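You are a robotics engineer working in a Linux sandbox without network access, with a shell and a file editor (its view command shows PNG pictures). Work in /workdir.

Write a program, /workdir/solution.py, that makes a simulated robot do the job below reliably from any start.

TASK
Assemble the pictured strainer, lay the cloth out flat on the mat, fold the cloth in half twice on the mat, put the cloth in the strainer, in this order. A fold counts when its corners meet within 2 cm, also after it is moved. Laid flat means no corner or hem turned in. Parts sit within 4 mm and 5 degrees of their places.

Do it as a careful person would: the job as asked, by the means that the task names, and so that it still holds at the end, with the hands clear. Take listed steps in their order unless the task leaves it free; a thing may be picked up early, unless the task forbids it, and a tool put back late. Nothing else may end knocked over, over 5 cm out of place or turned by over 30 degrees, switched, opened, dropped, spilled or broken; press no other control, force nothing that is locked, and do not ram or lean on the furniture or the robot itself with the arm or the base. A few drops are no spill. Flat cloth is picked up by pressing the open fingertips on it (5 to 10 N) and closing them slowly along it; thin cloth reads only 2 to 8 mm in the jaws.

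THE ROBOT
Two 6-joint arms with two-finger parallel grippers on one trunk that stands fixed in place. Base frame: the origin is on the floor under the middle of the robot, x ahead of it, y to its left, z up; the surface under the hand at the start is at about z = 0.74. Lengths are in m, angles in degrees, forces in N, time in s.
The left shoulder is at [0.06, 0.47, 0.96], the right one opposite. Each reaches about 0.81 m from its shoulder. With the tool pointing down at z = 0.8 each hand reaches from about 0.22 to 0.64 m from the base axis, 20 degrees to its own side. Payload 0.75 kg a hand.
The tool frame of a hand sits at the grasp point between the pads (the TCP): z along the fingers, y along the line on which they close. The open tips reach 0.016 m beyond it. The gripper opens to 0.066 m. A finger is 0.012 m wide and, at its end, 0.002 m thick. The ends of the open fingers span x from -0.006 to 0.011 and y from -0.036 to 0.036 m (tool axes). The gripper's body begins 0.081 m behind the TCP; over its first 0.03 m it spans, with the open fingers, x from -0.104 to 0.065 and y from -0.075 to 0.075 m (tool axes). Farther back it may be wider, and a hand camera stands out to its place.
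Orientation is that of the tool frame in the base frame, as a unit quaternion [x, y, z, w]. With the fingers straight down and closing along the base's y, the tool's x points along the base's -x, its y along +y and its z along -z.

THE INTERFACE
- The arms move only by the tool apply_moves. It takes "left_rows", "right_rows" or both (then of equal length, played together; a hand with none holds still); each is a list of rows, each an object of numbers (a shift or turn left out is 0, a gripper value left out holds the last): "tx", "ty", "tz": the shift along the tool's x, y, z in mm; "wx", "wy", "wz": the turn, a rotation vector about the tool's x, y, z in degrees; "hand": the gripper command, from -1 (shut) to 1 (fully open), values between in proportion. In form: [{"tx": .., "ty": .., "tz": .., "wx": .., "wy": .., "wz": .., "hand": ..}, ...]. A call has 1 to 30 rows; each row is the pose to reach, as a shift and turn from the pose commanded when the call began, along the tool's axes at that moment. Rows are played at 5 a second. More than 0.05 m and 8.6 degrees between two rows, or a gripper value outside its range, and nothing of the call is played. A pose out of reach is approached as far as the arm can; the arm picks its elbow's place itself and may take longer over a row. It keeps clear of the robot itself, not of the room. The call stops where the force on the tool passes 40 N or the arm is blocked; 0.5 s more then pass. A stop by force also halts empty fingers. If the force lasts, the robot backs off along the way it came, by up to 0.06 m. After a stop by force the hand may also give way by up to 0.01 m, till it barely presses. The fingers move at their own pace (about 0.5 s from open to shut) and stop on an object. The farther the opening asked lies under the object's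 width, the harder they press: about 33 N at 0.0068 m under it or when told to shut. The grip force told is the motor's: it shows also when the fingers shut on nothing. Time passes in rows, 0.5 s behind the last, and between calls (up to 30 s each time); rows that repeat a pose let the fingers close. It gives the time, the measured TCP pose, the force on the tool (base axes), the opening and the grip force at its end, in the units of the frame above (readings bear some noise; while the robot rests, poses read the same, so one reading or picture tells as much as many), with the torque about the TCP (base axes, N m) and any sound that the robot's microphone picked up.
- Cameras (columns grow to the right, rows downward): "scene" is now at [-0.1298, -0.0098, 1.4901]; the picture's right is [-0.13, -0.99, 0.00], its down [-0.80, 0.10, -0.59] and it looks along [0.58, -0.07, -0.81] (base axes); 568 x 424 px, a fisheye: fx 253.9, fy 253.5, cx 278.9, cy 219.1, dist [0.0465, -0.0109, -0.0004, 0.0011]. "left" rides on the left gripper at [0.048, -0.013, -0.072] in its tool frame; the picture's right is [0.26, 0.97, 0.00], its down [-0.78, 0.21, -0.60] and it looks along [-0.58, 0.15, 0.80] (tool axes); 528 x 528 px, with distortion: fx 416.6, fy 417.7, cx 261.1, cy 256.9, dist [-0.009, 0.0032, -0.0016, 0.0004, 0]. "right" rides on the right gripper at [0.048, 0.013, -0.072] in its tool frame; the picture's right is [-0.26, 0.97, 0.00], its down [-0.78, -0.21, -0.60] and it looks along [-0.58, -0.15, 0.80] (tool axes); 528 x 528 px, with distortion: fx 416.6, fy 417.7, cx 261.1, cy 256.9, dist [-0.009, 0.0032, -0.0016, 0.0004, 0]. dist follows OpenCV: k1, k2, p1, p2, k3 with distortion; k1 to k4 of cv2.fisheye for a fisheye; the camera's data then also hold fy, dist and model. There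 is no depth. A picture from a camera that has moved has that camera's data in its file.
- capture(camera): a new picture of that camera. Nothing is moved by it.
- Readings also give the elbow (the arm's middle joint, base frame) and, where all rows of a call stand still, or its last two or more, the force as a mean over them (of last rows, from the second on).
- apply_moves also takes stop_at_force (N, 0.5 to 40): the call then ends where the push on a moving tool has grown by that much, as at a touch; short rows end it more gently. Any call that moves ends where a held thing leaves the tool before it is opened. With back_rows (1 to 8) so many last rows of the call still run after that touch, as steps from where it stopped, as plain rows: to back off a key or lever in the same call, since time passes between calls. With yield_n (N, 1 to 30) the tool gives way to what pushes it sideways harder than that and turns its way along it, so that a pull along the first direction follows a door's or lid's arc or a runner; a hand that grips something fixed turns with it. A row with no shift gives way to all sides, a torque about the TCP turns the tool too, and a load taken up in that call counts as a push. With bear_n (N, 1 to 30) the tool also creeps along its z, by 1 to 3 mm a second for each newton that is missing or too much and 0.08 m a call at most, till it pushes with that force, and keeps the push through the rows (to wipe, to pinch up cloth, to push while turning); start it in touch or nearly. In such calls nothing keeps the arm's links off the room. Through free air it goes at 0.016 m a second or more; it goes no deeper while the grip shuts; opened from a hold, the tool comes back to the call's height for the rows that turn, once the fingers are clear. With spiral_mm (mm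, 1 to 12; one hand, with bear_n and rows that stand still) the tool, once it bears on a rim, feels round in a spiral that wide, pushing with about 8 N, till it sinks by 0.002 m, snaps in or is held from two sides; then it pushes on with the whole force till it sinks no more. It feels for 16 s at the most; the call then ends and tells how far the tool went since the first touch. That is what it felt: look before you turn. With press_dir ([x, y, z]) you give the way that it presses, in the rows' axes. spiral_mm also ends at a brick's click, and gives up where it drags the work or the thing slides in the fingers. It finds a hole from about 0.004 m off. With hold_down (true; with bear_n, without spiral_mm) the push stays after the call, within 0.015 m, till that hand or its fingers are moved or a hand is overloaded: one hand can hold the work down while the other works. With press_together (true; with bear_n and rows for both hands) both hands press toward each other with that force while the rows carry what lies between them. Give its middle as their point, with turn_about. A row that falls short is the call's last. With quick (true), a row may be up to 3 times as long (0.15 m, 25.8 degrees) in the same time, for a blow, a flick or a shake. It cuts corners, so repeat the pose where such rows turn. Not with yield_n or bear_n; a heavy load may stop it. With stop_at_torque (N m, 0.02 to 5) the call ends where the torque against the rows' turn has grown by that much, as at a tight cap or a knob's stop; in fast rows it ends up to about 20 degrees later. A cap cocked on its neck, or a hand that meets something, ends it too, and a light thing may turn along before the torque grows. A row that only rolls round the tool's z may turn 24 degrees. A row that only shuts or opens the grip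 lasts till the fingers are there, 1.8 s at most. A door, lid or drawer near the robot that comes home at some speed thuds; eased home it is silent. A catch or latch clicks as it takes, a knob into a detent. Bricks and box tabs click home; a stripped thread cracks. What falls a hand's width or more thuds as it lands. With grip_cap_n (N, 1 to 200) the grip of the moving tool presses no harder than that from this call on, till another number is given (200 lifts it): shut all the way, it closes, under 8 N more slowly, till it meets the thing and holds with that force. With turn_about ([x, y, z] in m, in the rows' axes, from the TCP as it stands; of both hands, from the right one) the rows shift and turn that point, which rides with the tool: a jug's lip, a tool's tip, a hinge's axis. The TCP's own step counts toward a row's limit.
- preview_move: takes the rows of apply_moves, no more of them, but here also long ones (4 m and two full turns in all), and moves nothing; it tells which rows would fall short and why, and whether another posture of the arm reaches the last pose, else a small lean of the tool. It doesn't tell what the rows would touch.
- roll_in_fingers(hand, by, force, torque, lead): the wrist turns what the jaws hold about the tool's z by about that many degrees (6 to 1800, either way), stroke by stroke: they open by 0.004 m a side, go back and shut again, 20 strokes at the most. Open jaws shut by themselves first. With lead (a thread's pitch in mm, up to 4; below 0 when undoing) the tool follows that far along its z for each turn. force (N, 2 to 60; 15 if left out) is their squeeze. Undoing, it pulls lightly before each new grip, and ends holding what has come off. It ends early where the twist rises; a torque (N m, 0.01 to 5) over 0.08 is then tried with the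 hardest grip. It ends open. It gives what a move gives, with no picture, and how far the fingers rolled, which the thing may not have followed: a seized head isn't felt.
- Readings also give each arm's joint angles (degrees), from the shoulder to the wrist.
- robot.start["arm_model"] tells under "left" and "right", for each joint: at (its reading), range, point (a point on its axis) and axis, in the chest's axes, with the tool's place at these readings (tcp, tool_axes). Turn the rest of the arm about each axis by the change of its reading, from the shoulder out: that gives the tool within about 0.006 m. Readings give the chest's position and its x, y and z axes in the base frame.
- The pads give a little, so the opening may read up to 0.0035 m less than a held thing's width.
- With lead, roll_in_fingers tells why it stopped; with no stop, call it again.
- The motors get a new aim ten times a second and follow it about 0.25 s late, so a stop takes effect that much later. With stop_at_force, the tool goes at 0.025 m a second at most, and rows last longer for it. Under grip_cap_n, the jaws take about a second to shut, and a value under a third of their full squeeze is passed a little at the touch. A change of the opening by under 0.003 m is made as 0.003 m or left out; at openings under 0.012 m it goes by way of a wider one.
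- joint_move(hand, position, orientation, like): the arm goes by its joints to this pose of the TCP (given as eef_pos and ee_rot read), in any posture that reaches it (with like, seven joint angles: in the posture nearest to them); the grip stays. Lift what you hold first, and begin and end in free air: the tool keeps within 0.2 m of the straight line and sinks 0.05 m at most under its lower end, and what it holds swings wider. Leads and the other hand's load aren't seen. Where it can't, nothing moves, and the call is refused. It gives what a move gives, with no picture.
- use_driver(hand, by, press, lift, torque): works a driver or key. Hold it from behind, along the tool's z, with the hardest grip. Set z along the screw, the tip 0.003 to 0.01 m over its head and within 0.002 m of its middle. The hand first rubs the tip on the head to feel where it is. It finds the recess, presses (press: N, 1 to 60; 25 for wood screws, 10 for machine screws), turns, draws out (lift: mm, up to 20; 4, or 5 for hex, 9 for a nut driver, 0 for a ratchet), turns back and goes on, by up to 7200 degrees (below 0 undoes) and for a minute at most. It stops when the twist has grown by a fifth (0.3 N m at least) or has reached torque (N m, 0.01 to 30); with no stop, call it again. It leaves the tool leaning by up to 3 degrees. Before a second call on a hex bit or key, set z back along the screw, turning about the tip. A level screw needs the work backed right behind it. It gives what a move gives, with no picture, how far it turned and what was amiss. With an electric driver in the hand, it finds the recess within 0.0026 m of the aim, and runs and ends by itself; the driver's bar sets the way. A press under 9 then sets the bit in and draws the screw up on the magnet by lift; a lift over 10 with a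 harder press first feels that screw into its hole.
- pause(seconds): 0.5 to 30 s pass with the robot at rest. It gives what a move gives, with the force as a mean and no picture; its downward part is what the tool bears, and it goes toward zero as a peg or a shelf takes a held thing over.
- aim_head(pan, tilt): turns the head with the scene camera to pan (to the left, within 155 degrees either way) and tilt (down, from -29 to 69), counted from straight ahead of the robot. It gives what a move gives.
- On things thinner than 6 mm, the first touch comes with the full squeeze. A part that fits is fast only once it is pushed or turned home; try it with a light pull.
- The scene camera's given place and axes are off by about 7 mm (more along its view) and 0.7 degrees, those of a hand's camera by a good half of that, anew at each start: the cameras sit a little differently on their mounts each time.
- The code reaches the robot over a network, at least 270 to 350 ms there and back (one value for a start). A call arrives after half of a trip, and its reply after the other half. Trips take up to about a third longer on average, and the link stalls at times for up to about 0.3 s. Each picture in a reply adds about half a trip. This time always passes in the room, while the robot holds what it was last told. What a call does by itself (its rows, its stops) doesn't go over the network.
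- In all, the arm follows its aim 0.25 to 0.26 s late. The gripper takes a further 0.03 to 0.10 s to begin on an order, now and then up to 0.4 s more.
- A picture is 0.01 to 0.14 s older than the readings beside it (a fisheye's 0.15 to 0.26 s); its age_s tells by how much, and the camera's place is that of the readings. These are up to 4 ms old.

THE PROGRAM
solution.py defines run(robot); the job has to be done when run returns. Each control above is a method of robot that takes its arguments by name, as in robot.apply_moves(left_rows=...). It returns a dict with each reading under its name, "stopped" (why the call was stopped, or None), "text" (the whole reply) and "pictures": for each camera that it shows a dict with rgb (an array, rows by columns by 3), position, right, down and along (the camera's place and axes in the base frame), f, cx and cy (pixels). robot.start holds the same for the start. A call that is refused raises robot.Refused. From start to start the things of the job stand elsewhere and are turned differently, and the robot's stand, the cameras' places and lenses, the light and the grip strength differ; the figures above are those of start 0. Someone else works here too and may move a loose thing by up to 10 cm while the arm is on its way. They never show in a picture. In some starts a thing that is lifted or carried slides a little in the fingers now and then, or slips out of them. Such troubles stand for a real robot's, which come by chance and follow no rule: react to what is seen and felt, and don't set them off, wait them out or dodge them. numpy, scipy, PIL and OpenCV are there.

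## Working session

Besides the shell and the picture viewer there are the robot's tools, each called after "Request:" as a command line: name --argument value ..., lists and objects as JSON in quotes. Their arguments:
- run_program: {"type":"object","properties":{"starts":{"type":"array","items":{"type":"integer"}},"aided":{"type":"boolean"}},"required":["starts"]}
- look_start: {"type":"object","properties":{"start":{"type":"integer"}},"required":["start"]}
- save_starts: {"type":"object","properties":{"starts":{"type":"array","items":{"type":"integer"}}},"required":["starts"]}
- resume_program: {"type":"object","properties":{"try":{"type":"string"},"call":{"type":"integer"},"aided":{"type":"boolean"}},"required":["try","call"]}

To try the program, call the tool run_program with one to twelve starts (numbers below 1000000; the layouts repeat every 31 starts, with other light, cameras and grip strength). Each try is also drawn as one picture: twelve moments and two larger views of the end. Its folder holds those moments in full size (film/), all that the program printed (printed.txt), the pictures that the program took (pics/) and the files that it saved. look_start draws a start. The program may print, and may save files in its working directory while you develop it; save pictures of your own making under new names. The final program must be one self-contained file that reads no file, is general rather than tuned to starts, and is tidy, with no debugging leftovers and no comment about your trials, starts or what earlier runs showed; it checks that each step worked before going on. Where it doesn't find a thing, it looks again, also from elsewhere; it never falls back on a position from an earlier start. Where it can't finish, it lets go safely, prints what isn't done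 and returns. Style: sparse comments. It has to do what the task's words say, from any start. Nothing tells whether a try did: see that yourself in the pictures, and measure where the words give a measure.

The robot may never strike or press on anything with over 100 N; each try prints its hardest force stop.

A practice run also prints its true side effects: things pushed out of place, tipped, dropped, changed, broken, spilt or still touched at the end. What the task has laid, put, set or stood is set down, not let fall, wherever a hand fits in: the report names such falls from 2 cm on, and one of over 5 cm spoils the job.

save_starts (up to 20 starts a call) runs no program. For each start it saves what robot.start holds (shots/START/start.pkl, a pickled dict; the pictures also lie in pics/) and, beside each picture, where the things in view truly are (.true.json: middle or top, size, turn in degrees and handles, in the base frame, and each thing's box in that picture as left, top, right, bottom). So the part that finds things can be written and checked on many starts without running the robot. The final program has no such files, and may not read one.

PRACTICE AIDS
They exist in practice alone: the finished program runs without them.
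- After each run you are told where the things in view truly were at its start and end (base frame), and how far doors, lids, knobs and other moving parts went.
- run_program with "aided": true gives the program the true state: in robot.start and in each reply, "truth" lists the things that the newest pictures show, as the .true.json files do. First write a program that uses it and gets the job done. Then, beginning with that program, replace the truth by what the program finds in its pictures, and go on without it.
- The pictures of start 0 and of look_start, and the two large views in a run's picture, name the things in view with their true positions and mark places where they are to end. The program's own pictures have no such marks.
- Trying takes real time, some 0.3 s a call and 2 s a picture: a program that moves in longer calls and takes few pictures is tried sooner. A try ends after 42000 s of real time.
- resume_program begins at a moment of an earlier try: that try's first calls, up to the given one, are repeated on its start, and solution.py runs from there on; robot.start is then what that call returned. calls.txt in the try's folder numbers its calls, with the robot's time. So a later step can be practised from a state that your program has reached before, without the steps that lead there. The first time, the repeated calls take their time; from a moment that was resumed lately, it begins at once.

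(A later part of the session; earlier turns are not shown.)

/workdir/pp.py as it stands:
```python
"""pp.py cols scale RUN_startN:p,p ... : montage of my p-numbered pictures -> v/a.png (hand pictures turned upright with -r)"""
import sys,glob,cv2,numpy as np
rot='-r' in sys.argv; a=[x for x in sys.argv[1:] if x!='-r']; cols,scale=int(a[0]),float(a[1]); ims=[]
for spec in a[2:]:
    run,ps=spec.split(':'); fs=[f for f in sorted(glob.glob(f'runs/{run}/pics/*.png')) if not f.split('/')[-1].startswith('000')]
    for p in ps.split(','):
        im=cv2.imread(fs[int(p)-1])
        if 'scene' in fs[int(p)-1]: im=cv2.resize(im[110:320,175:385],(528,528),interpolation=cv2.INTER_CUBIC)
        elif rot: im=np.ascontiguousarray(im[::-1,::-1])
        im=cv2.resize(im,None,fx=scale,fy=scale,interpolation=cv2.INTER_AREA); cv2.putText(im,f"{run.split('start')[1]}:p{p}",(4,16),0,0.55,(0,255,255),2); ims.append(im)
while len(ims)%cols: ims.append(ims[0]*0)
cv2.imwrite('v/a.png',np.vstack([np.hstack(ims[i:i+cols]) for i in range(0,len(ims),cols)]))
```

```bash
cd /workdir && cat src/75_spread.py
```

```text
# ---------------------------------------------------------------- laying the cloth flat

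AWAY = toward(0)
# Where the fingertips meet, along the hem and inward from a corner, and their opening.
HEM_GRIPS = [(0.014, 0.011, 0.032), (0.014, 0.016, 0.04)]
ONE_LAYER = 0.0033


def corner_pinch(corner, along, grip, straight=False):
    """A pinch across that hem of the corner which runs most nearly along the given way; also the hem's direction."""
    inset, depth, opening = grip
    side = np.sign(np.cross(along, corner.inward)[2]) or 1
    hem = along if straight else spin(-45 * side) @ corner.inward
    inward = spin(90 * side) @ hem
    return Pinch(corner.place + hem * inset + inward * depth, heading(inward), opening, slack=45, creep=0.006), hem


def tip_pinch(corner, top_layer):
    """A pinch across the corner's tip; a narrow one takes only the top layer."""
    depth, opening = (0.02, 0.026) if top_layer else (0.015, 0.042)
    return Pinch(corner.place + corner.inward * depth, heading(corner.inward) + 90, opening, slack=45)


def second_pinches(sight, held, doubled):
    """Costs and pinches on a corner next to the held one or, unless the cloth lies doubled, on a hem by the farthest."""
    farthest = norm(sight.outline - held).max()
    for corner in sight.corners:
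        distance = norm(corner.place - held)
        if doubled:
            if 0.17 < distance < 0.29:
                yield corner.doubt, tip_pinch(corner, True)
        elif distance > max(farthest - 0.015, SIDE):
            for hem in sight.legs(corner):
                length = min(norm(hem - corner.place), 0.11)
                spot = corner.place + unit(hem - corner.place) * max(length - 0.02, 0.02)
                inward = sight.inward(spot, 0.015)
                yield (corner.doubt + abs(corner.angle - 90) / 30 + 3 - 30 * length,
                       Pinch(spot + inward * 0.011, heading(inward), 0.032, slack=30, creep=0.006))
        elif distance > 0.19:
            yield 2 * corner.doubt - 1, corner_pinch(corner, unit(held - corner.place), HEM_GRIPS[0])[0]


def is_square(sight, area, side, stray):
    """Whether the footprint is a square of at least that area and side, from which the outline strays no farther."""
    if sight.area < area:
        return False
    _, sides, strays = sight.rectangle()
    dbg('square?', sight.area, np.round(sides * 1000), strays)  # DBG
    return sides.min() > side and strays < stray


class Spreading(Handling):
    def __init__(self, rig, mat, sieve):
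        super().__init__(rig, mat, sieve)
        # The flat cloth's place: on the mat, and as far as it allows in both arms' reach.
        self.place = self.middle + [-0.012, np.clip(-0.4 * self.middle[1], -0.02, 0.01), 0]
        self.aloft = at([0.45, self.place[1] + 0.015], 1.01)
        # Pinched corners stay curled up. Once the cloth has been turned over, the near ones curl down, as the folds need them.
        self.turnings = 0

    def over_edge(self, end, length, low):
        """A landing that draws the hanging cloth up over the table's near edge, which unrolls its hem."""
        marks = (0.02, length + 0.04), (-0.08, length + 0.025), (-0.08, low), (0.01, low)
        return [at([self.middle[0] - MAT_HALF + x, end[1]], TABLE + z) for x, z in marks] + [end]

    def lay(self, routes, way, style, keep=()):
        """Follow the routes, which go that way and down to the mat, and let go there."""
        if not self.carry(routes, step=0.018, lean=np.cross(-way, UP) * style.lean):
            return False
        self.release(style, way, keep)
        return True

    def line(self, middle, width):
        return {arm: middle + [0, arm.side * width / 2, 0] for arm in self.rig.arms}

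    def through(self, points):
        return self.carry({arm: [p] for arm, p in points.items()})

    def stretch(self, width):
        """Part the hands over the mat till the cloth just holds them back; returns how far apart they are then, or None if it is lost."""
        rig, lags = self.rig, []
        for wanted in np.arange(min(width, 0.39) - 0.012, 0.4, 0.012):
            if not self.through(self.line(self.aloft, wanted)):
                return None
            width = tips(rig.left.tool())[1] - tips(rig.right.tool())[1]
            lags.append(wanted - width)
            if len(lags) > 2 and lags[-1] > min(np.min(lags[1:]), 0.003) + 0.0045:
                break
        dbg('stretched', width, dbg_widths(self)); dbg_cloth('taut', self)  # DBG
        return width - 0.002

    def laying_path(self, width, gathered):
        length = min(SIDE - gathered, SIDE ** 2 / (width + 0.025))
        end = self.place + [length - SIDE / 2, max(0, self.middle[1] - 0.145 + width / 2 - self.place[1]), 0.008]
        return self.over_edge(end, length, length - 0.035)

    def lay_out(self, width, gathered, style, keep=()):
        """Lay the cloth that hangs between the hands down."""
        if width is None:
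            return False
        first, *path = [self.line(p, width) for p in self.laying_path(width, gathered)]
        if not self.through(first):
            return False
        self.rig.rest(0.8)
        dbg_cloth('curtain', self); dbg(dbg_widths(self))  # DBG
        return self.lay({arm: [points[arm] for points in path] for arm in self.rig.arms}, AWAY, style, keep)

    # ------------------------------------------------------------ from a heap

    def take_corner(self, corners, top_layer):
        """Pinch the first corner in reach, with the left hand if it gets there. Returns the arm that holds it."""
        for arm, corner in itertools.product(self.rig.arms, corners):
            pinches = {arm: tip_pinch(corner, top_layer)}
            cost, poses = self.choose(pinches)
            if cost < 8:
                dbg('CORNER', arm.name, corner.place, corner.doubt, 'off', dbg_off(self, corner.place), cost, top_layer)  # DBG
                return arm if self.pinch(pinches, poses, tries=2, most=ONE_LAYER if top_layer else FULL_OPEN) else None
        raise Failed('no corner of the cloth is in reach')

    def hang(self, arm, point, roll):
        """Lift the held cloth clear of the table and bring it to point, with the wrist at that angle."""
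        T = arm.tool(arm.goal)
        here, inward = tips(T), unit(at(point - tips(T), 0))
        swing = arm.bearing(point) + roll - arm.bearing(here) - wrap(heading(-upright(T)[1][:, 0]) - arm.bearing(here))
        self.rig.park(self.rig.other(arm))
        route = [here + inward * 0.03 + UP * 0.11, at(here + inward * 0.11, 1.09), point]
        return self.carry({arm: route}, {arm: np.array([0, 0.6, 1]) * swing})

    def trail(self):
        """The left hand hangs the cloth over the mat and draws it down along it. Returns the sight of it."""
        rig, start = self.rig, np.array([0.42, min(self.middle[1], -0.01), 1.13])
        if self.hang(rig.left, start, -30):
            rig.rest(1)
            if self.carry({rig.left: [start + [0, 0.02, -0.04], at(start + [0, 0.36, 0], MAT_TOP + 0.02)]}, step=0.02):
                return self.look(start + [-0.02, 0.1, 0], 0.17)

    def take_second(self, sight, doubled):
        """The right hand pinches the likeliest of the second pinches that it reaches."""
        rig = self.rig
        dbg_cloth('kite', self); dbg('area', sight.area)  # DBG
        for cost, pinch in sorted(second_pinches(sight, self.held_at()[rig.left], doubled), key=lambda option: option[0]):
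            dbg('tip', cost, pinch.spot[:2], 'off', dbg_off(self, pinch.spot), norm(pinch.spot - self.held_at()[rig.left]))  # DBG
            poses = self.choose({rig.right: pinch})[1]
            if poses:
                return self.pinch({rig.right: pinch}, poses, tries=2 + doubled, most=ONE_LAYER if doubled else FULL_OPEN)
        return False

    def take_up(self):
        """Lift the cloth with both hands and stretch it in front of the robot; returns how far apart they are, or None."""
        points = self.held_at()
        apart = points[self.rig.left] - points[self.rig.right]
        width = min(norm(apart) - 0.01, 0.39)
        routes = {arm: [points[arm] + UP * 0.05, p] for arm, p in self.line(self.aloft, width - 0.012).items()}
        return self.stretch(width) if self.carry(routes, dict.fromkeys(routes, [0, wrap(90 - heading(apart))])) else None

    def open_out(self, corners, top_layer):
        """Hang the cloth from a corner, take it with the other hand as well, and lay it out.

        While it comes down doubled, the left hand holds on and the right one changes to a corner next to the held one.
        """
        rig, arm = self.rig, self.take_corner(corners, top_layer)
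        if arm is rig.right:
            return (self.hang(arm, np.array([0.36, self.middle[1] - 0.06, 1.1]), 0)
                    and self.carry({arm: [at([0.34, 0.13], MAT_TOP + 0.02)]}, step=0.02))
        sight = arm and self.trail()
        for doubled in (False, True, True):
            if not (sight and sight.found and self.take_second(sight, doubled) and self.lay_out(self.take_up(), 0.02, LOW, [rig.left])):
                return False
            sight = self.look(self.place - AWAY * 0.02, 0.17)
            if sight.area > 0.7:
                break
        self.release(LOW)
        return True

    # ------------------------------------------------------------ by two corners

    def pair_job(self, sight, a, b, grip):
        """The cost of lifting the cloth by the corners a (left hand) and b and laying it on the mat, and a function that does so."""
        rig, along, straight = self.rig, unit(b.place - a.place), sight.off_hem(a, b) < 0.04
        (left, left_hem), (right, right_hem) = corner_pinch(a, along, grip, straight), corner_pinch(b, -along, grip, straight)
        pinches, middle, apart = {rig.left: left, rig.right: right}, (left.spot + right.spot) / 2, left.spot - right.spot
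        swing, gathered = wrap(90 - heading(apart)), grip[1] + grip[2] / 2
        width = np.clip(norm(b.place - a.place), 0.262, 0.272) - 2 * grip[0] + 0.003
        inward = unit(sight.points.mean(0) - middle)
        near = (spin(swing) @ inward)[0] > 0
        path = self.laying_path(width, gathered)
        lifts = [middle + inward * 0.01 + UP * 0.04, at(middle + inward * 0.04, 0.87), at(middle * 0.6 + path[0] * 0.4, 0.96),
                 at(middle * 0.3 + path[0] * 0.7, 1.02)]
        shares = np.array([0, 0, 0.5] + [1] * (len(path) + 1))
        slack = max(min(norm(apart), width) - 0.017, 0.15)
        widths = [norm(apart) - 0.004] + [slack] * 3 + [width] * len(path)
        routes = {arm: [p + spin(swing * s) @ unit(apart) * arm.side * w / 2 for p, s, w in zip(lifts + path, shares, widths)] for arm in rig.arms}
        turns = {arm: (swing + wrap(heading(-apart) - heading(hem))) * shares for arm, hem in zip(rig.arms, (left_hem, -right_hem))}
        cost, poses = self.choose(pinches, routes, turns)

        def job():
            self.turnings = self.turnings + 1 if near and sight.area > 0.6 else 0
            return (self.pinch(pinches, poses) and self.carry(part(routes, 0, 1)) and self.carry(part(routes, 1, 4), part(turns, 1, 4))
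                    and self.lay_out(width if straight else self.stretch(slack + 0.01), gathered, PLAIN if near else LOW))

        dbg('hem', cost, [dbg_off(self, c.place) for c in (a, b)], [dbg_ids(self, c.place)[0] for c in (a, b)], straight, 'near' if near else 'far')  # DBG
        return cost + abs(swing) / 60 + 3 * (not near), job

    def lay_by_corners(self, sight, pairs, grip):
        best = np.inf, None
        for doubt, a, b in pairs:
            for left, right in ((a, b), (b, a)):
                if doubt + 1 < best[0] and left.place[1] > right.place[1] - 0.08:
                    cost, job = self.pair_job(sight, left, right, grip)
                    best = min(best, (doubt + cost / 3, job), key=lambda option: option[0])
        if best[1] is None:
            raise Failed('no two corners of the cloth are in reach')
        return best[1]()

    # ------------------------------------------------------------ truing

    def square_up(self, sight, diagonal):
        """Press the corners of a diagonal down, and stretch it if it is the shorter one."""
        quad = sight.quad()
        lengths = norm(quad[:2] - quad[2:])
        near, far = sight.rectangle()[0][[diagonal, diagonal + 2]]
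        short = (lengths[1 - diagonal] - lengths[diagonal]) / 2
        pull, outward = short + 0.007 if short > 0.003 else 0, unit(near - far)
        dbg('diagonal', diagonal, short, pull)  # DBG
        strokes = [Pinch(near + outward * (pull - 0.016), heading(outward), 0, pull, slack=90, press=4),
                   Pinch(far + outward * 0.016, heading(-outward), 0, slack=90, press=5)]
        return self.smooth(dict(zip(self.rig.arms, strokes[::-1] if diagonal else strokes)), 0.008)

    def draw_on_mat(self, sight):
        """Draw the flat cloth to its place by the two corners that lead."""
        quad = sight.quad()
        middle = quad.mean(0)
        leading = sorted(sorted(quad, key=lambda p: (middle - p) @ (self.place - middle))[:2], key=lambda p: -p[1])
        spots = {arm: p + unit(middle - p) * 0.05 for arm, p in zip(self.rig.arms, leading)}
        swing = -wrap(heading(quad[3] + quad[2] - quad[1] - quad[0]), 90)
        return self.draw(spots, np.linspace(middle, self.place, 4), np.linspace(0, swing, 4))

    def on_mat(self, sight):
        dbg('on mat', square_distance(self.mat, sight.quad()).max() - MAT_HALF)  # DBG
        return square_distance(self.mat, sight.quad()).max() < MAT_HALF + 0.006

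    def true_up(self, sight):
        """Bring a cloth that lies nearly flat onto the mat, press its corners down and make it square. Returns the new sight."""
        pressed = False
        for _ in range(5):
            quad = sight.quad()
            lengths = norm(quad[:2] - quad[2:])
            if not self.on_mat(sight) and self.attempt(self.draw_on_mat, sight):
                pass
            elif pressed and np.ptp(lengths) < 0.006:
                break
            else:
                for diagonal in np.argsort(-lengths)[int(pressed):]:
                    self.attempt(self.square_up, sight, diagonal)
                pressed = True
            sight = self.find(sight.middle)
            dbg_cloth('SQUARED', self)  # DBG
            if not is_square(sight, 0.97, 0.245, 0.022):
                break
        return sight

    def spread(self, sight, loose=None):
        """Lay the cloth flat on the mat, and return the sight of it. A folded cloth is first taken by the corner nearest to loose."""
        pair_tries = fruitless = truings = 0
        self.turnings = 0
        for rounds in range(24):
            dbg_cloth('STATE', self); dbg('area', sight.area)  # DBG
            if (self.turnings or rounds > 15) and is_square(sight, 0.99, 0.25, 0.019):
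                sight, ease, truings = self.true_up(sight), min(truings, 3) / 3, truings + 1
                if is_square(sight, 1.02 - 0.025 * ease, 0.262 - 0.006 * ease, 0.012 + 0.002 * ease) and self.on_mat(sight):
                    return sight
            pairs = [pair for pair in sight.pairs() if pair[0] < (9 if sight.area > 0.7 else 7)][:3]
            if loose is None and pairs and sight.area > 0.33 and abs(sight.middle[1]) < 0.25 and pair_tries < np.interp(sight.area, [0.69, 0.7, 0.95, 1], [2, 8, 8, 16]):
                done = self.attempt(self.lay_by_corners, sight, pairs, HEM_GRIPS[pair_tries // 2 % 2])
                pair_tries += 1 if done else 2
            else:
                skip = fruitless % max(1, min(3, len(sight.corners)))
                corners = sight.corners[skip:] + sight.corners[:skip] if loose is None else sorted(sight.corners, key=lambda c: norm(c.place - loose))
                done = self.attempt(self.open_out, corners, loose is not None)
                pair_tries, fruitless, loose, self.turnings = 0, fruitless + 1, None, 0
            sight = self.find(self.place if done else sight.middle)
            fruitless *= sight.area < 0.62
        raise Failed('the cloth could not be laid flat')
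```

```bash
cd /workdir && python3 an62.py 059 2>&1 | head -90; ls runs/059_start93 runs/059_start93/film; ls runs/059_start93/pics | tail -8; cat pq.py
```

```text
059_start93
   seen     along [  6.   9.  -5. -10.] out [-2. -5.  4.  3.] z [ 1.  1. 11. 13.] 24 [66.0, 66.0]
       folded? 2 0.2698 [138. 141. 137. 142.] 0.0064
   pushed   along [  6.  10.  -6. -10.] out [-2. -5.  5.  3.] z [ 4.  6. 12. 15.] 22 [45.0, 66.0]
   clamped  along [ 4.  8. -6. -8.] out [-2. -5.  5.  3.] z [19. 23. 22. 23.] 18 [4.0, 66.0]
       bite left [[26, 4, -22], [36, -4, -10], [34, -6, -9], [29, 4, -17]]
   laid     along [ 0.  8. -4. -4.] out [ 4.  1.  0. -5.] z [80. 91. 96. 93.] 16 [66.0, 4.0]
   opened   along [-4.  9. -1. -3.] out [ 7.  1. -2. -6.] z [74. 84. 94. 90.] 22 [66.0, 15.8]
   seen     along [-0.  9. -3. -6.] out [ 0. -0.  3. -3.] z [62. 71. 83. 81.] 21 [66.0, 66.0]
       folded? 2 0.2665 [137. 146. 142. 130.] 0.005
059_start94
   seen     along [  8.  -2.   4. -10.] out [ -1.   2. -12.  12.] z [1. 9. 3. 7.] 27 [66.1, 65.9]
       folded? 2 0.2712 [142. 139. 139. 140.] 0.0073
   pushed   along [ 5. -2.  4. -7.] out [ -1.   2. -12.  10.] z [-1. 12.  3. 11.] 25 [44.8, 65.9]
   clamped  along [ 2. -3.  1. -1.] out [ -1.   4. -14.  11.] z [16. 15. 21. 17.] 25 [4.1, 65.9]
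       bite left [[22, 4, -10], [27, 2, -5], [9, 0, -12], [34, 1, -7]]
   laid     along [-2. -5.  6. -0.] out [  2.   5. -12.   5.] z [85. 88. 76. 91.] 23 [66.1, 4.0]
   opened   along [-4. -4.  7.  0.] out [ 4.  1. -8.  4.] z [86. 88. 66. 90.] 27 [66.1, 15.8]
   seen     along [-2. -3.  6. -2.] out [  8.   3. -14.   4.] z [59. 72. 59. 73.] 24 [66.1, 66.1]
       folded? 2 0.2527 [125. 137. 136. 140.] 0.0113
059_start99
   seen     along [ 3.  5. -5. -3.] out [ 0. -1.  2. -2.] z [1. 3. 5. 7.] 10 [65.5, 66.0]
       folded? 2 0.2648 [138. 142. 134. 138.] 0.0028
   pushed   along [ 2.  4. -4. -2.] out [ 0. -1.  2. -2.] z [6. 9. 7. 9.] 9 [44.9, 66.0]
   clamped  along [ 2.  4. -4. -2.] out [ 0. -2.  3. -1.] z [21. 25. 21. 24.] 9 [4.0, 66.0]
       bite left [[34, 0, -17], [38, 1, -13], [34, 2, -22], [36, 4, -18]]
   laid     along [-1.  3. -3.  1.] out [ 4.  3. -2. -5.] z [80. 89. 92. 91.] 14 [66.0, 3.9]
   opened   along [-8.  6.  1.  2.] out [ 7. -0. -2. -5.] z [72. 81. 86. 86.] 21 [66.0, 16.3]
   seen     along [-6.  6. -0.  1.] out [ 5.  0. -1. -4.] z [65. 76. 82. 82.] 20 [66.0, 66.0]
       folded? 2 0.2741 [131. 138. 145. 144.] 0.0136
059_start100
   seen     along [ 5.  7. -8. -4.] out [-1. -2.  6. -3.] z [ 8.  9. 10. 13.] 17 [65.9, 65.9]
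       folded? 2 0.2689 [141. 141. 136. 140.] 0.0082
   pushed   along [ 4.  8. -8. -4.] out [-2. -2.  6. -2.] z [11. 13. 12. 15.] 17 [45.4, 65.9]
   clamped  along [ 4.  6. -7. -3.] out [-1. -2.  6. -2.] z [20. 24. 16. 22.] 18 [4.0, 65.9]
       bite left [[28, 1, -22], [29, 2, -17], [28, -3, -12], [36, -1, -6]]
   laid     along [ 3.  5. -8.  0.] out [ 3.  2.  1. -6.] z [85. 87. 92. 87.] 13 [65.9, 4.0]
   opened   along [ 2.  6. -7. -1.] out [ 1.  0.  2. -3.] z [86. 88. 92. 86.] 13 [65.9, 15.8]
   seen     along [ 4.  6. -6. -4.] out [ 0.  0.  4. -5.] z [62. 64. 66. 67.] 12 [65.9, 65.5]
       folded? 2 0.2518 [124. 148. 147. 128.] 0.0081
059_start101
   seen     along [ 1.  1. -2. -0.] out [ 1. -0.  0. -0.] z [ 1.  3.  5. 10.] 9 [65.9, 65.9]
       folded? 2 0.2715 [139. 142. 140. 137.] 0.0036
   pushed   along [ 0.  2. -1. -1.] out [ 0.  0. -0. -0.] z [ 4.  6.  7. 13.] 9 [45.0, 65.9]
   clamped  along [ 3.  3. -0. -6.] out [ 1.  1.  0. -2.] z [14. 19. 19. 30.] 18 [4.0, 65.9]
       bite left [[29, -9, -16], [31, 9, -15], [31, 5, -17], [31, 3, -15]]
   laid     along [-1.  2. -2.  1.] out [ 6.  4. -3. -6.] z [90. 93. 96. 94.] 12 [65.9, 4.0]
   opened   along [-0.  2. -2.  0.] out [ 3.  1.  1. -6.] z [85. 88. 89. 91.] 10 [65.9, 15.8]
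   seen     along [ 1.  2. -2. -1.] out [ 1.  0.  1. -2.] z [59. 61. 63. 68.] 10 [65.9, 65.5]
       folded? 2 0.2403 [126. 146. 143. 128.] 0.026
059_start103
   seen     along [ 7.  7. -8. -6.] out [ 3.  1. -0. -4.] z [ 3.  5.  8. 12.] 18 [66.0, 65.4]
       folded? 2 0.2757 [143. 143. 139. 137.] 0.0039
   pushed   along [ 7.  7. -8. -6.] out [ 3.  1.  0. -4.] z [ 5.  7.  8. 12.] 16 [45.3, 65.4]
   clamped  along [ 6.  6. -7. -6.] out [ 2.  1.  0. -4.] z [17. 19. 16. 21.] 14 [3.6, 65.4]
       bite left [[31, -3, -10], [35, 0, -7], [35, 6, -20], [36, 7, -19]]
   laid     along [ 3.  5. -6. -1.] out [ 6.  4. -1. -8.] z [96. 95. 94. 93.] 14 [65.7, 3.9]
   opened   along [ 4.  6. -6. -4.] out [ 5.  3. -1. -7.] z [96. 96. 94. 94.] 13 [65.7, 15.9]
   seen     along [ 4.  6. -6. -5.] out [ 7.  4. -3. -8.] z [61. 62. 65. 70.] 20 [65.7, 65.7]
       folded? 2 0.2836 [138. 143. 139. 147.] 0.0192
059_start105
   seen     along [ 10.  10. -14.  -6.] out [-5. -3.  5.  3.] z [ 5.  8.  1. 11.] 26 [66.1, 65.8]
       folded? 2 0.2663 [137. 136. 136. 148.] 0.0146
   pushed   along [  8.  10. -12.  -6.] out [-5. -4.  6.  3.] z [10. 14.  2. 11.] 27 [44.8, 65.8]
   clamped  along [ 6.  8. -9. -5.] out [-6. -5.  7.  4.] z [21. 25. 10. 19.] 25 [3.5, 65.8]
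       bite left [[31, -4, -4], [34, 1, 5], [23, -1, -19], [22, 2, -15]]
   laid     along [ -3.  12. -10.   1.] out [ 6. -2. -1. -2.] z [74. 86. 90. 91.] 21 [66.1, 3.8]
   opened   along [-5. 12. -8.  0.] out [ 4. -4.  3. -3.] z [70. 78. 88. 90.] 24 [66.1, 16.4]
   seen     along [-4. 12. -8. -0.] out [ 0. -3.  4. -2.] z [60. 72. 76. 78.] 22 [66.1, 66.1]
       folded? 2 0.2668 [136. 147. 145. 132.] 0.0101
059_start107
   seen     along [ 3.  1. -2. -2.] out [-1. -2.  2.  1.] z [1. 8. 7. 9.] 9 [66.0, 66.0]
       folded? 2 0.2704 [140. 143. 139. 136.] 0.0041
   pushed   along [ 2.  1. -2. -1.] out [-0. -2.  1.  0.] z [ 3. 12. 11. 13.] 10 [45.0, 66.0]
   clamped  along [ 2.  1. -2. -1.] out [-1. -1.  1.  1.] z [19. 24. 23. 26.] 7 [3.9, 66.0]
       bite left [[31, 0, -16], [29, 0, -19], [29, 5, -17], [31, -2, -19]]
   laid     along [-1.  1. -2.  2.] out [ 6. -1. -1. -4.] z [86. 91. 93. 91.] 10 [65.8, 3.9]
   opened   along [-1.  1. -2.  2.] out [ 7. -1. -1. -6.] z [83. 87. 89. 87.] 13 [65.8, 15.6]
   seen     along [-1.  1. -0.  1.] out [ 6.  2. -1. -6.] z [61. 65. 65. 67.] 12 [65.8, 66.0]
       folded? 2 0.2706 [139. 140. 138. 140.] 0.0046
runs/059_start93:
calls.txt
dbg.txt
film
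film.png
log.pkl
pics
printed.txt
solution.py
state.pkl

runs/059_start93/film:
00_0s.png
01_39s.png
02_85s.png
03_105s.png
04_147s.png
05_206s.png
06_292s.png
07_401s.png
08_565s.png
09_662s.png
10_776s.png
11_866s.png
497_scene.json
497_scene.png
499_right.json
499_right.png
504_right.json
504_right.png
506_right.json
506_right.png
"""pq.py cols scale RUN_startN:p,p ... : like pp.py, for resumed runs (counts from the end using the log)"""
import sys,glob,cv2,re,numpy as np
rot='-r' in sys.argv; a=[x for x in sys.argv[1:] if x!='-r']; cols,scale=int(a[0]),float(a[1]); ims=[]
for spec in a[2:]:
    run,ps=spec.split(':'); fs=sorted(glob.glob(f'runs/{run}/pics/*.png'),key=lambda f:int(f.split('/')[-1].split('_')[0]))
    total=int(re.findall(r' p(\d+)\]',open(f'runs/{run}/dbg.txt').read())[-1]); fs=fs[-total:]
    for p in ps.split(','):
        im=cv2.imread(fs[int(p)-1])
        if 'scene' in fs[int(p)-1]: im=cv2.resize(im[110:320,175:385],(528,528),interpolation=cv2.INTER_CUBIC)
        elif rot: im=np.ascontiguousarray(im[::-1,::-1])
        im=cv2.resize(im,None,fx=scale,fy=scale,interpolation=cv2.INTER_AREA); cv2.putText(im,f"{run.split('start')[1]}:p{p}",(4,16),0,0.55,(0,255,255),2); ims.append(im)
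while len(ims)%cols: ims.append(ims[0]*0)
cv2.imwrite('v/a.png',np.vstack([np.hstack(ims[i:i+cols]) for i in range(0,len(ims),cols)]))
```

```bash
cd /workdir && python3 - <<'E'
import glob,cv2,numpy as np
ims=[]
for s in (93,99,105,101,103,107):
    fs=sorted(glob.glob(f'runs/059_start{s}/pics/*.png'),key=lambda f:int(f.split('/')[-1].split('_')[0]))
    for f in (fs[-3],fs[-2],fs[-1]):
        im=cv2.resize(cv2.imread(f),(330,330),interpolation=cv2.INTER_AREA); cv2.putText(im,str(s),(4,16),0,.6,(0,255,255),2); ims.append(im)
cv2.imwrite('v/a.png',np.vstack([np.hstack(ims[i:i+6]) for i in range(0,18,6)]))
E
```

```text
(no output)
```

View /workdir/v/a.png

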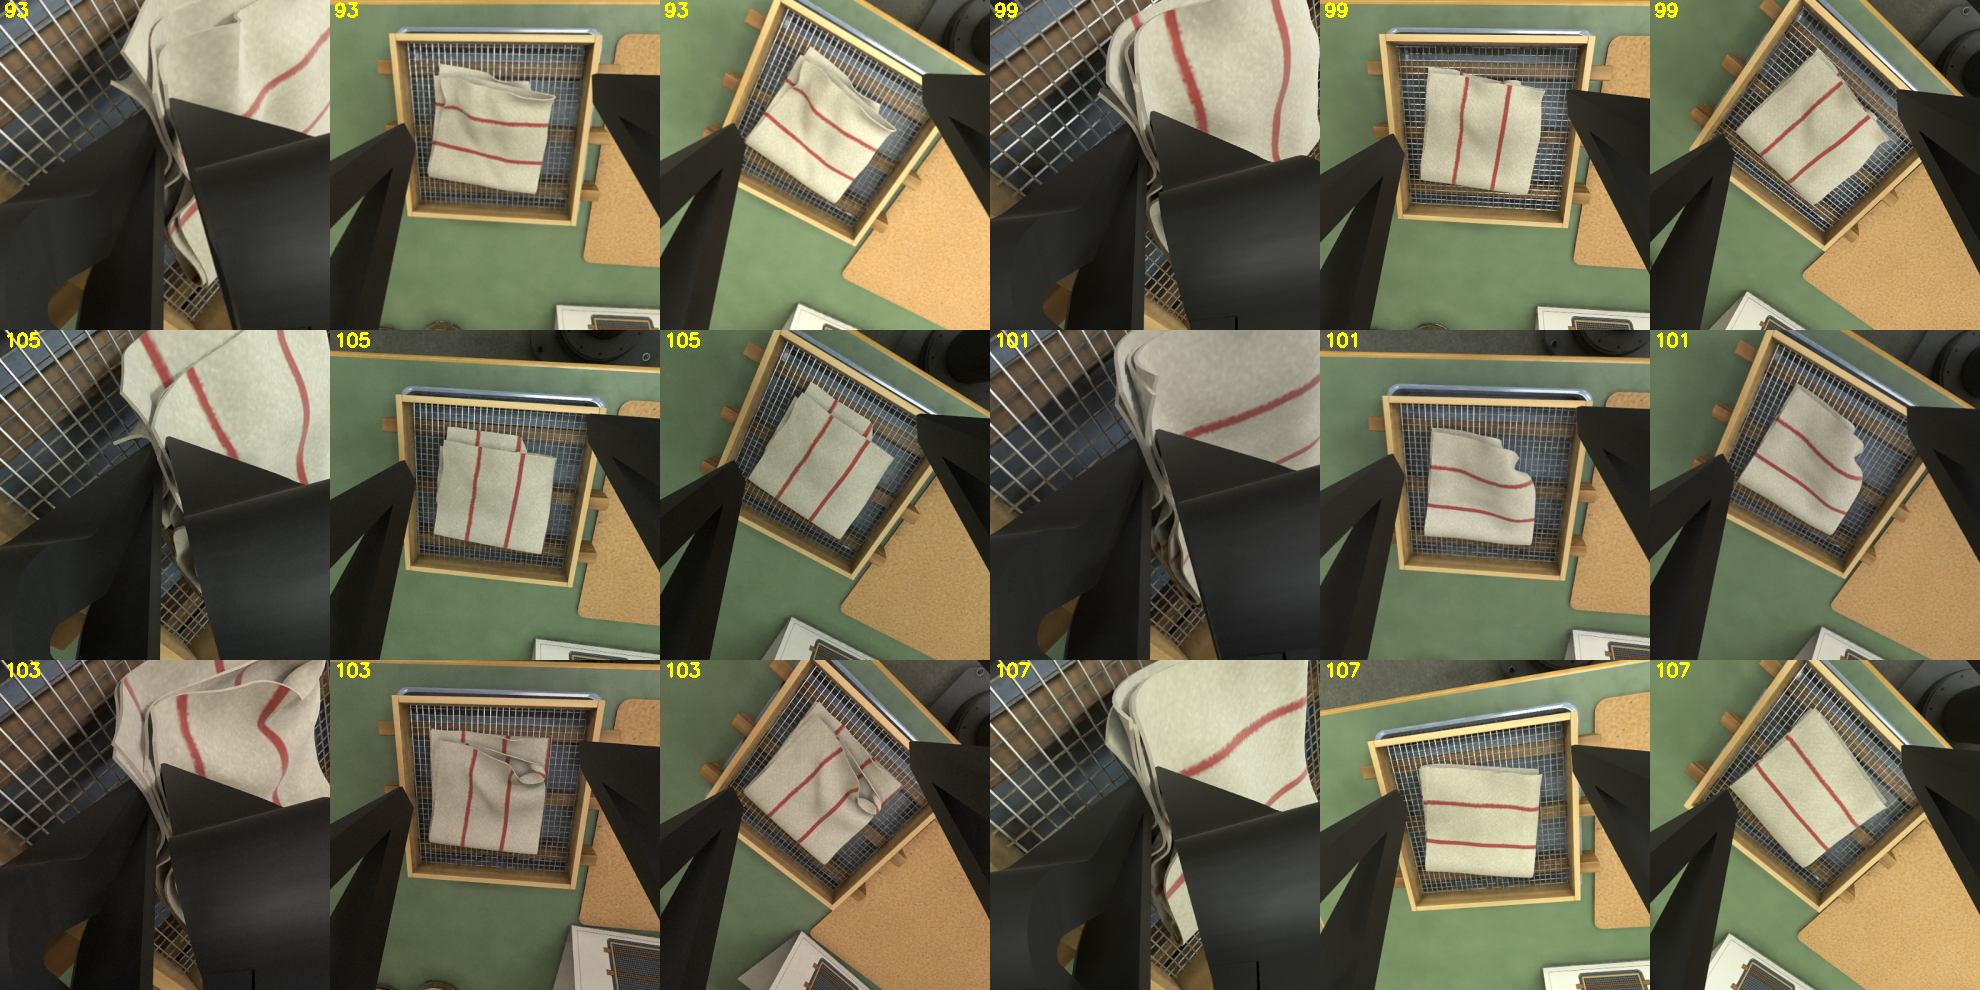

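```bash
cd /workdir && cat an60.py; python3 an60.py 059 2>&1 | cut -c1-190
```

```text
"""held and free pairs through fold 2, in strip axes from the tips' goal"""
import sys,re,glob,numpy as np
np.set_printoptions(suppress=True,precision=0,linewidth=200)
num=lambda s:[float(x) for x in re.findall(r'-?\d+\.?\d*',s)]
for d in sorted(glob.glob(f'runs/{sys.argv[1]}_start*'),key=lambda s:int(s.split('start')[1])):
    L=open(d+'/dbg.txt').read().split('\n')
    idx=[i for i,l in enumerate(L) if '] turnover' in l]
    if not idx: continue
    i=idx[-1]; last=np.array(num(L[i].split('[')[-1]))[:2]*1000
    pl=[l for l in L[:i] if '] pulled [' in l][-1]; v=num(pl.split('pulled')[1]); quad=np.array(v[:8]).reshape(4,2); H=np.radians(v[-1])
    import pickle; mid=pickle.load(open(d+'/state.pkl','rb'))[1]['mat'][:2,3]*1000
    R=np.array([[np.cos(H),np.sin(H)],[-np.sin(H),np.cos(H)]]); last=last-[0,mid[1]]
    print(d[5:],'H %.0f'%v[-1],'quad3',R@(quad[3]-last),'quad2',R@(quad[2]-last))
    n=0
    for l in L[i:]:
        m=re.search(r'Z (\w+) held (.*) free (.*) h-f (.*) h (.*) z (.*) most (\d+)',l)
        if not m or m[1]=='D': continue
        hd,fr,hf,h,z=[np.array(num(m[k])) for k in range(2,7)]
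        h=h+[mid[0]-175,0]-last; f=h-hf[:2]
        print('   %-9s'%m[1],'fb',R@(f-fr[:2]/2),'ft',R@(f+fr[:2]/2),'ht',R@(h+hd[:2]/2),'hb',R@(h-hd[:2]/2),'z',z,'h-f',R@hf[:2],m[7])
        n+=m[1]=='seen'
        if n==2: break
059_start93 H -12 quad3 [40. 30.] quad2 [  47. -111.]
   both      fb [33. 23.] ft [35. 22.] ht [-232.   26.] hb [-235.   20.] z [ 2.  3. 18. 17.] h-f [-268.    0.] 270
   over      fb [33. 24.] ft [35. 23.] ht [15. 15.] hb [12. 11.] z [ 2.  2. 30. 30.] h-f [-20. -10.] 37
   laid      fb [37. 28.] ft [39. 27.] ht [20. 29.] hb [18. 24.] z [ 2.  2. 30. 30.] h-f [-19.  -1.] 34
   opened    fb [36. 28.] ft [38. 27.] ht [19. 22.] hb [19. 20.] z [ 2.  2. 33. 32.] h-f [-18.  -6.] 36
   released  fb [38. 29.] ft [40. 26.] ht [25. 36.] hb [25. 31.] z [ 1.  1. 13. 16.] h-f [-15.   6.] 22
   seen      fb [38. 29.] ft [40. 26.] ht [25. 36.] hb [25. 31.] z [ 1.  1. 13. 16.] h-f [-15.   6.] 22
   seen      fb [39. 28.] ft [42. 26.] ht [28. 35.] hb [23. 34.] z [ 1.  1. 11. 14.] h-f [-15.   7.] 24
059_start94 H -35 quad3 [24. 35.] quad2 [  22. -112.]
   both      fb [38. 14.] ft [26. 12.] ht [-231.   -1.] hb [-217.   16.] z [ 1. 20. 25. 20.] h-f [-256.   -5.] 271
   over      fb [32. 21.] ft [20. 18.] ht [22. 14.] hb [ 6. 10.] z [ 1. 18. 16. 27.] h-f [-12.  -7.] 38
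   laid      fb [33. 21.] ft [21. 21.] ht [21. 16.] hb [ 8. 11.] z [ 1. 16. 14. 27.] h-f [-13.  -8.] 38
   opened    fb [33. 23.] ft [21. 22.] ht [21. 15.] hb [ 9. 13.] z [ 1. 14. 12. 27.] h-f [-11.  -8.] 35
   released  fb [33. 22.] ft [22. 21.] ht [27. 14.] hb [11. 17.] z [ 1. 11.  4. 16.] h-f [-8. -6.] 26
   seen      fb [33. 22.] ft [22. 21.] ht [27. 14.] hb [11. 17.] z [ 1. 11.  4. 16.] h-f [-8. -6.] 26
   seen      fb [31. 23.] ft [20. 24.] ht [30. 12.] hb [15. 31.] z [1. 8. 3. 7.] h-f [-3. -2.] 25
059_start95 H -27 quad3 [64. 31.] quad2 [  -7. -106.]
   both      fb [37. 20.] ft [37. 16.] ht [-227.   23.] hb [-234.   21.] z [ 1. 12. 28. 24.] h-f [-268.    4.] 271
   over      fb [32. 24.] ft [29. 19.] ht [10. 18.] hb [22. 10.] z [ 1. 18. 29. 35.] h-f [-14.  -7.] 38
   laid      fb [30. 26.] ft [30. 23.] ht [11. 28.] hb [24. 22.] z [ 1. 14. 28. 33.] h-f [-13.   0.] 32
   opened    fb [29. 26.] ft [31. 23.] ht [ 8. 29.] hb [26. 27.] z [ 1. 11. 25. 26.] h-f [-13.   3.] 32
   released  fb [30. 26.] ft [31. 24.] ht [11. 35.] hb [27. 32.] z [ 1.  9.  6. 14.] h-f [-12.   8.] 23
   seen      fb [30. 26.] ft [31. 24.] ht [11. 35.] hb [27. 32.] z [ 1.  9.  6. 14.] h-f [-12.   8.] 23
   seen      fb [29. 27.] ft [31. 27.] ht [15. 36.] hb [25. 34.] z [1. 8. 1. 9.] h-f [-10.   8.] 19
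059_start99 H -14 quad3 [43. 31.] quad2 [  43. -109.]
   both      fb [33. 20.] ft [34. 18.] ht [-231.   12.] hb [-234.   24.] z [ 3. 14. 25. 19.] h-f [-266.   -1.] 267
   over      fb [36. 22.] ft [37. 18.] ht [14. 14.] hb [25.  8.] z [ 2. 13. 26. 33.] h-f [-17.  -9.] 35
   laid      fb [38. 27.] ft [39. 23.] ht [17. 22.] hb [28. 23.] z [ 3. 14. 26. 26.] h-f [-16.  -3.] 31
   opened    fb [37. 27.] ft [39. 25.] ht [19. 23.] hb [29. 20.] z [ 3. 11. 20. 24.] h-f [-14.  -5.] 25
   released  fb [38. 28.] ft [40. 27.] ht [28. 30.] hb [33. 25.] z [3. 5. 7. 8.] h-f [-8. -0.] 11
   seen      fb [38. 28.] ft [40. 27.] ht [28. 30.] hb [33. 25.] z [3. 5. 7. 8.] h-f [-8. -0.] 11
   seen      fb [39. 29.] ft [41. 28.] ht [30. 32.] hb [34. 28.] z [1. 3. 5. 6.] h-f [-8.  1.] 10
059_start100 H -14 quad3 [44. 29.] quad2 [  45. -111.]
   both      fb [31. 14.] ft [33.  8.] ht [-230.   21.] hb [-235.   17.] z [11. 16. 26. 19.] h-f [-265.    8.] 268
   over      fb [33. 16.] ft [34. 13.] ht [13. 15.] hb [23.  5.] z [11. 15. 27. 24.] h-f [-15.  -5.] 25
   laid      fb [33. 16.] ft [35. 14.] ht [15. 20.] hb [26. 11.] z [11. 14. 28. 24.] h-f [-14.   1.] 25
   opened    fb [32. 16.] ft [34. 15.] ht [15. 21.] hb [26. 12.] z [10. 12. 23. 19.] h-f [-13.   1.] 22
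   released  fb [33. 17.] ft [34. 17.] ht [18. 25.] hb [26. 13.] z [10. 11. 12. 15.] h-f [-12.   2.] 18
   seen      fb [33. 17.] ft [34. 17.] ht [18. 25.] hb [26. 13.] z [10. 11. 12. 15.] h-f [-12.   2.] 18
   seen      fb [34. 19.] ft [37. 18.] ht [20. 25.] hb [27. 16.] z [ 7.  9.  9. 12.] h-f [-12.   2.] 17
059_start101 H -13 quad3 [42. 29.] quad2 [  47. -111.]
   both      fb [33. 24.] ft [34. 19.] ht [-233.   20.] hb [-236.   21.] z [ 1. 11. 26. 19.] h-f [-268.   -1.] 269
   over      fb [32. 23.] ft [33. 20.] ht [18. 14.] hb [24.  5.] z [ 2. 11. 28. 36.] h-f [-12. -12.] 39
   laid      fb [33. 24.] ft [33. 21.] ht [20. 19.] hb [29. 12.] z [ 2. 10. 27. 33.] h-f [-9. -7.] 33
   opened    fb [33. 24.] ft [33. 21.] ht [24. 20.] hb [30. 17.] z [ 2. 10. 19. 26.] h-f [-6. -4.] 25
   released  fb [32. 24.] ft [33. 23.] ht [28. 23.] hb [32. 22.] z [ 1.  4.  5. 10.] h-f [-3. -1.] 9
   seen      fb [32. 24.] ft [33. 23.] ht [28. 23.] hb [32. 22.] z [ 1.  4.  5. 10.] h-f [-3. -1.] 9
   seen      fb [32. 26.] ft [33. 24.] ht [28. 26.] hb [31. 23.] z [1. 3. 4. 9.] h-f [-3. -1.] 8
059_start103 H -13 quad3 [44. 30.] quad2 [  49. -110.]
   both      fb [35. 17.] ft [33. 17.] ht [-228.   20.] hb [-231.   22.] z [ 5.  7. 25. 21.] h-f [-263.    4.] 266
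   over      fb [34. 22.] ft [32. 20.] ht [ 9. 12.] hb [16.  8.] z [ 4.  6. 26. 28.] h-f [-20. -11.] 34
   laid      fb [38. 40.] ft [37. 39.] ht [17. 27.] hb [24. 26.] z [ 5.  7. 27. 28.] h-f [-17. -13.] 33
   opened    fb [38. 39.] ft [36. 38.] ht [17. 29.] hb [24. 24.] z [ 5.  6. 24. 27.] h-f [-17. -12.] 30
   released  fb [38. 39.] ft [38. 38.] ht [24. 35.] hb [26. 30.] z [ 3.  4. 10. 14.] h-f [-13.  -6.] 18
   seen      fb [38. 39.] ft [38. 38.] ht [24. 35.] hb [26. 30.] z [ 3.  4. 10. 14.] h-f [-13.  -6.] 18
   seen      fb [40. 39.] ft [40. 37.] ht [25. 35.] hb [27. 31.] z [ 3.  5.  8. 12.] h-f [-14.  -5.] 18
059_start105 H -30 quad3 [52. 27.] quad2 [   3. -113.]
   both      fb [36. 13.] ft [38. 14.] ht [-222.   20.] hb [-229.   17.] z [ 8. 11. 27. 22.] h-f [-263.    5.] 267
   over      fb [39. 13.] ft [40. 14.] ht [ 8. 14.] hb [19.  9.] z [ 8. 11. 24. 25.] h-f [-26.  -2.] 34
   laid      fb [39. 13.] ft [40. 15.] ht [ 8. 21.] hb [20. 14.] z [ 8. 10. 25. 27.] h-f [-25.   4.] 35
   opened    fb [39. 13.] ft [40. 14.] ht [12. 22.] hb [24. 13.] z [ 8. 10. 21. 24.] h-f [-22.   4.] 31
   released  fb [38. 14.] ft [40. 15.] ht [16. 25.] hb [25. 17.] z [ 6.  9.  3. 15.] h-f [-19.   6.] 27
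   seen      fb [38. 14.] ft [40. 15.] ht [16. 25.] hb [25. 17.] z [ 6.  9.  3. 15.] h-f [-19.   6.] 27
   seen      fb [39. 15.] ft [41. 16.] ht [16. 25.] hb [24. 21.] z [ 5.  7.  1. 10.] h-f [-20.   8.] 27
059_start107 H -27 quad3 [48. 30.] quad2 [  -1. -112.]
   both      fb [33. 19.] ft [29. 13.] ht [-232.   20.] hb [-234.   21.] z [ 3. 14. 29. 22.] h-f [-264.    4.] 267
   over      fb [33. 21.] ft [30. 15.] ht [20. 16.] hb [24. 10.] z [ 3. 14. 27. 31.] h-f [-10.  -5.] 31
   laid      fb [30. 38.] ft [27. 31.] ht [19. 33.] hb [24. 33.] z [ 3. 14. 26. 25.] h-f [-7. -1.] 26
   opened    fb [32. 37.] ft [28. 31.] ht [23. 32.] hb [28. 31.] z [ 3. 14. 19. 22.] h-f [-4. -2.] 20
   released  fb [30. 37.] ft [27. 31.] ht [23. 36.] hb [28. 36.] z [ 1. 13. 12. 15.] h-f [-3.  2.] 14
   seen      fb [30. 37.] ft [27. 31.] ht [23. 36.] hb [28. 36.] z [ 1. 13. 12. 15.] h-f [-3.  2.] 14
   seen      fb [28. 41.] ft [26. 41.] ht [22. 42.] hb [26. 41.] z [1. 7. 7. 9.] h-f [-4.  0.] 9
059_start108 H -21 quad3 [40. 33.] quad2 [  39. -113.]
   both      fb [38. 22.] ft [36. 20.] ht [-228.   27.] hb [-225.   22.] z [ 1. 11. 32. 23.] h-f [-263.    4.] 267
   over      fb [43. 21.] ft [42. 20.] ht [11. 19.] hb [17.  7.] z [ 1. 10. 33. 31.] h-f [-28.  -8.] 44
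   laid      fb [43. 23.] ft [41. 22.] ht [13. 33.] hb [20. 21.] z [ 1. 10. 32. 30.] h-f [-25.   4.] 44
   opened    fb [43. 22.] ft [41. 21.] ht [18. 33.] hb [22. 17.] z [ 1. 10. 29. 36.] h-f [-22.   4.] 40
   released  fb [42. 22.] ft [41. 23.] ht [23. 39.] hb [22. 34.] z [ 1.  5.  2. 17.] h-f [-19.  14.] 28
   seen      fb [42. 22.] ft [41. 23.] ht [23. 39.] hb [22. 34.] z [ 1.  5.  2. 17.] h-f [-19.  14.] 28
   seen      fb [41. 23.] ft [41. 23.] ht [22. 41.] hb [18. 39.] z [ 1.  6.  3. 12.] h-f [-21.  17.] 30
```

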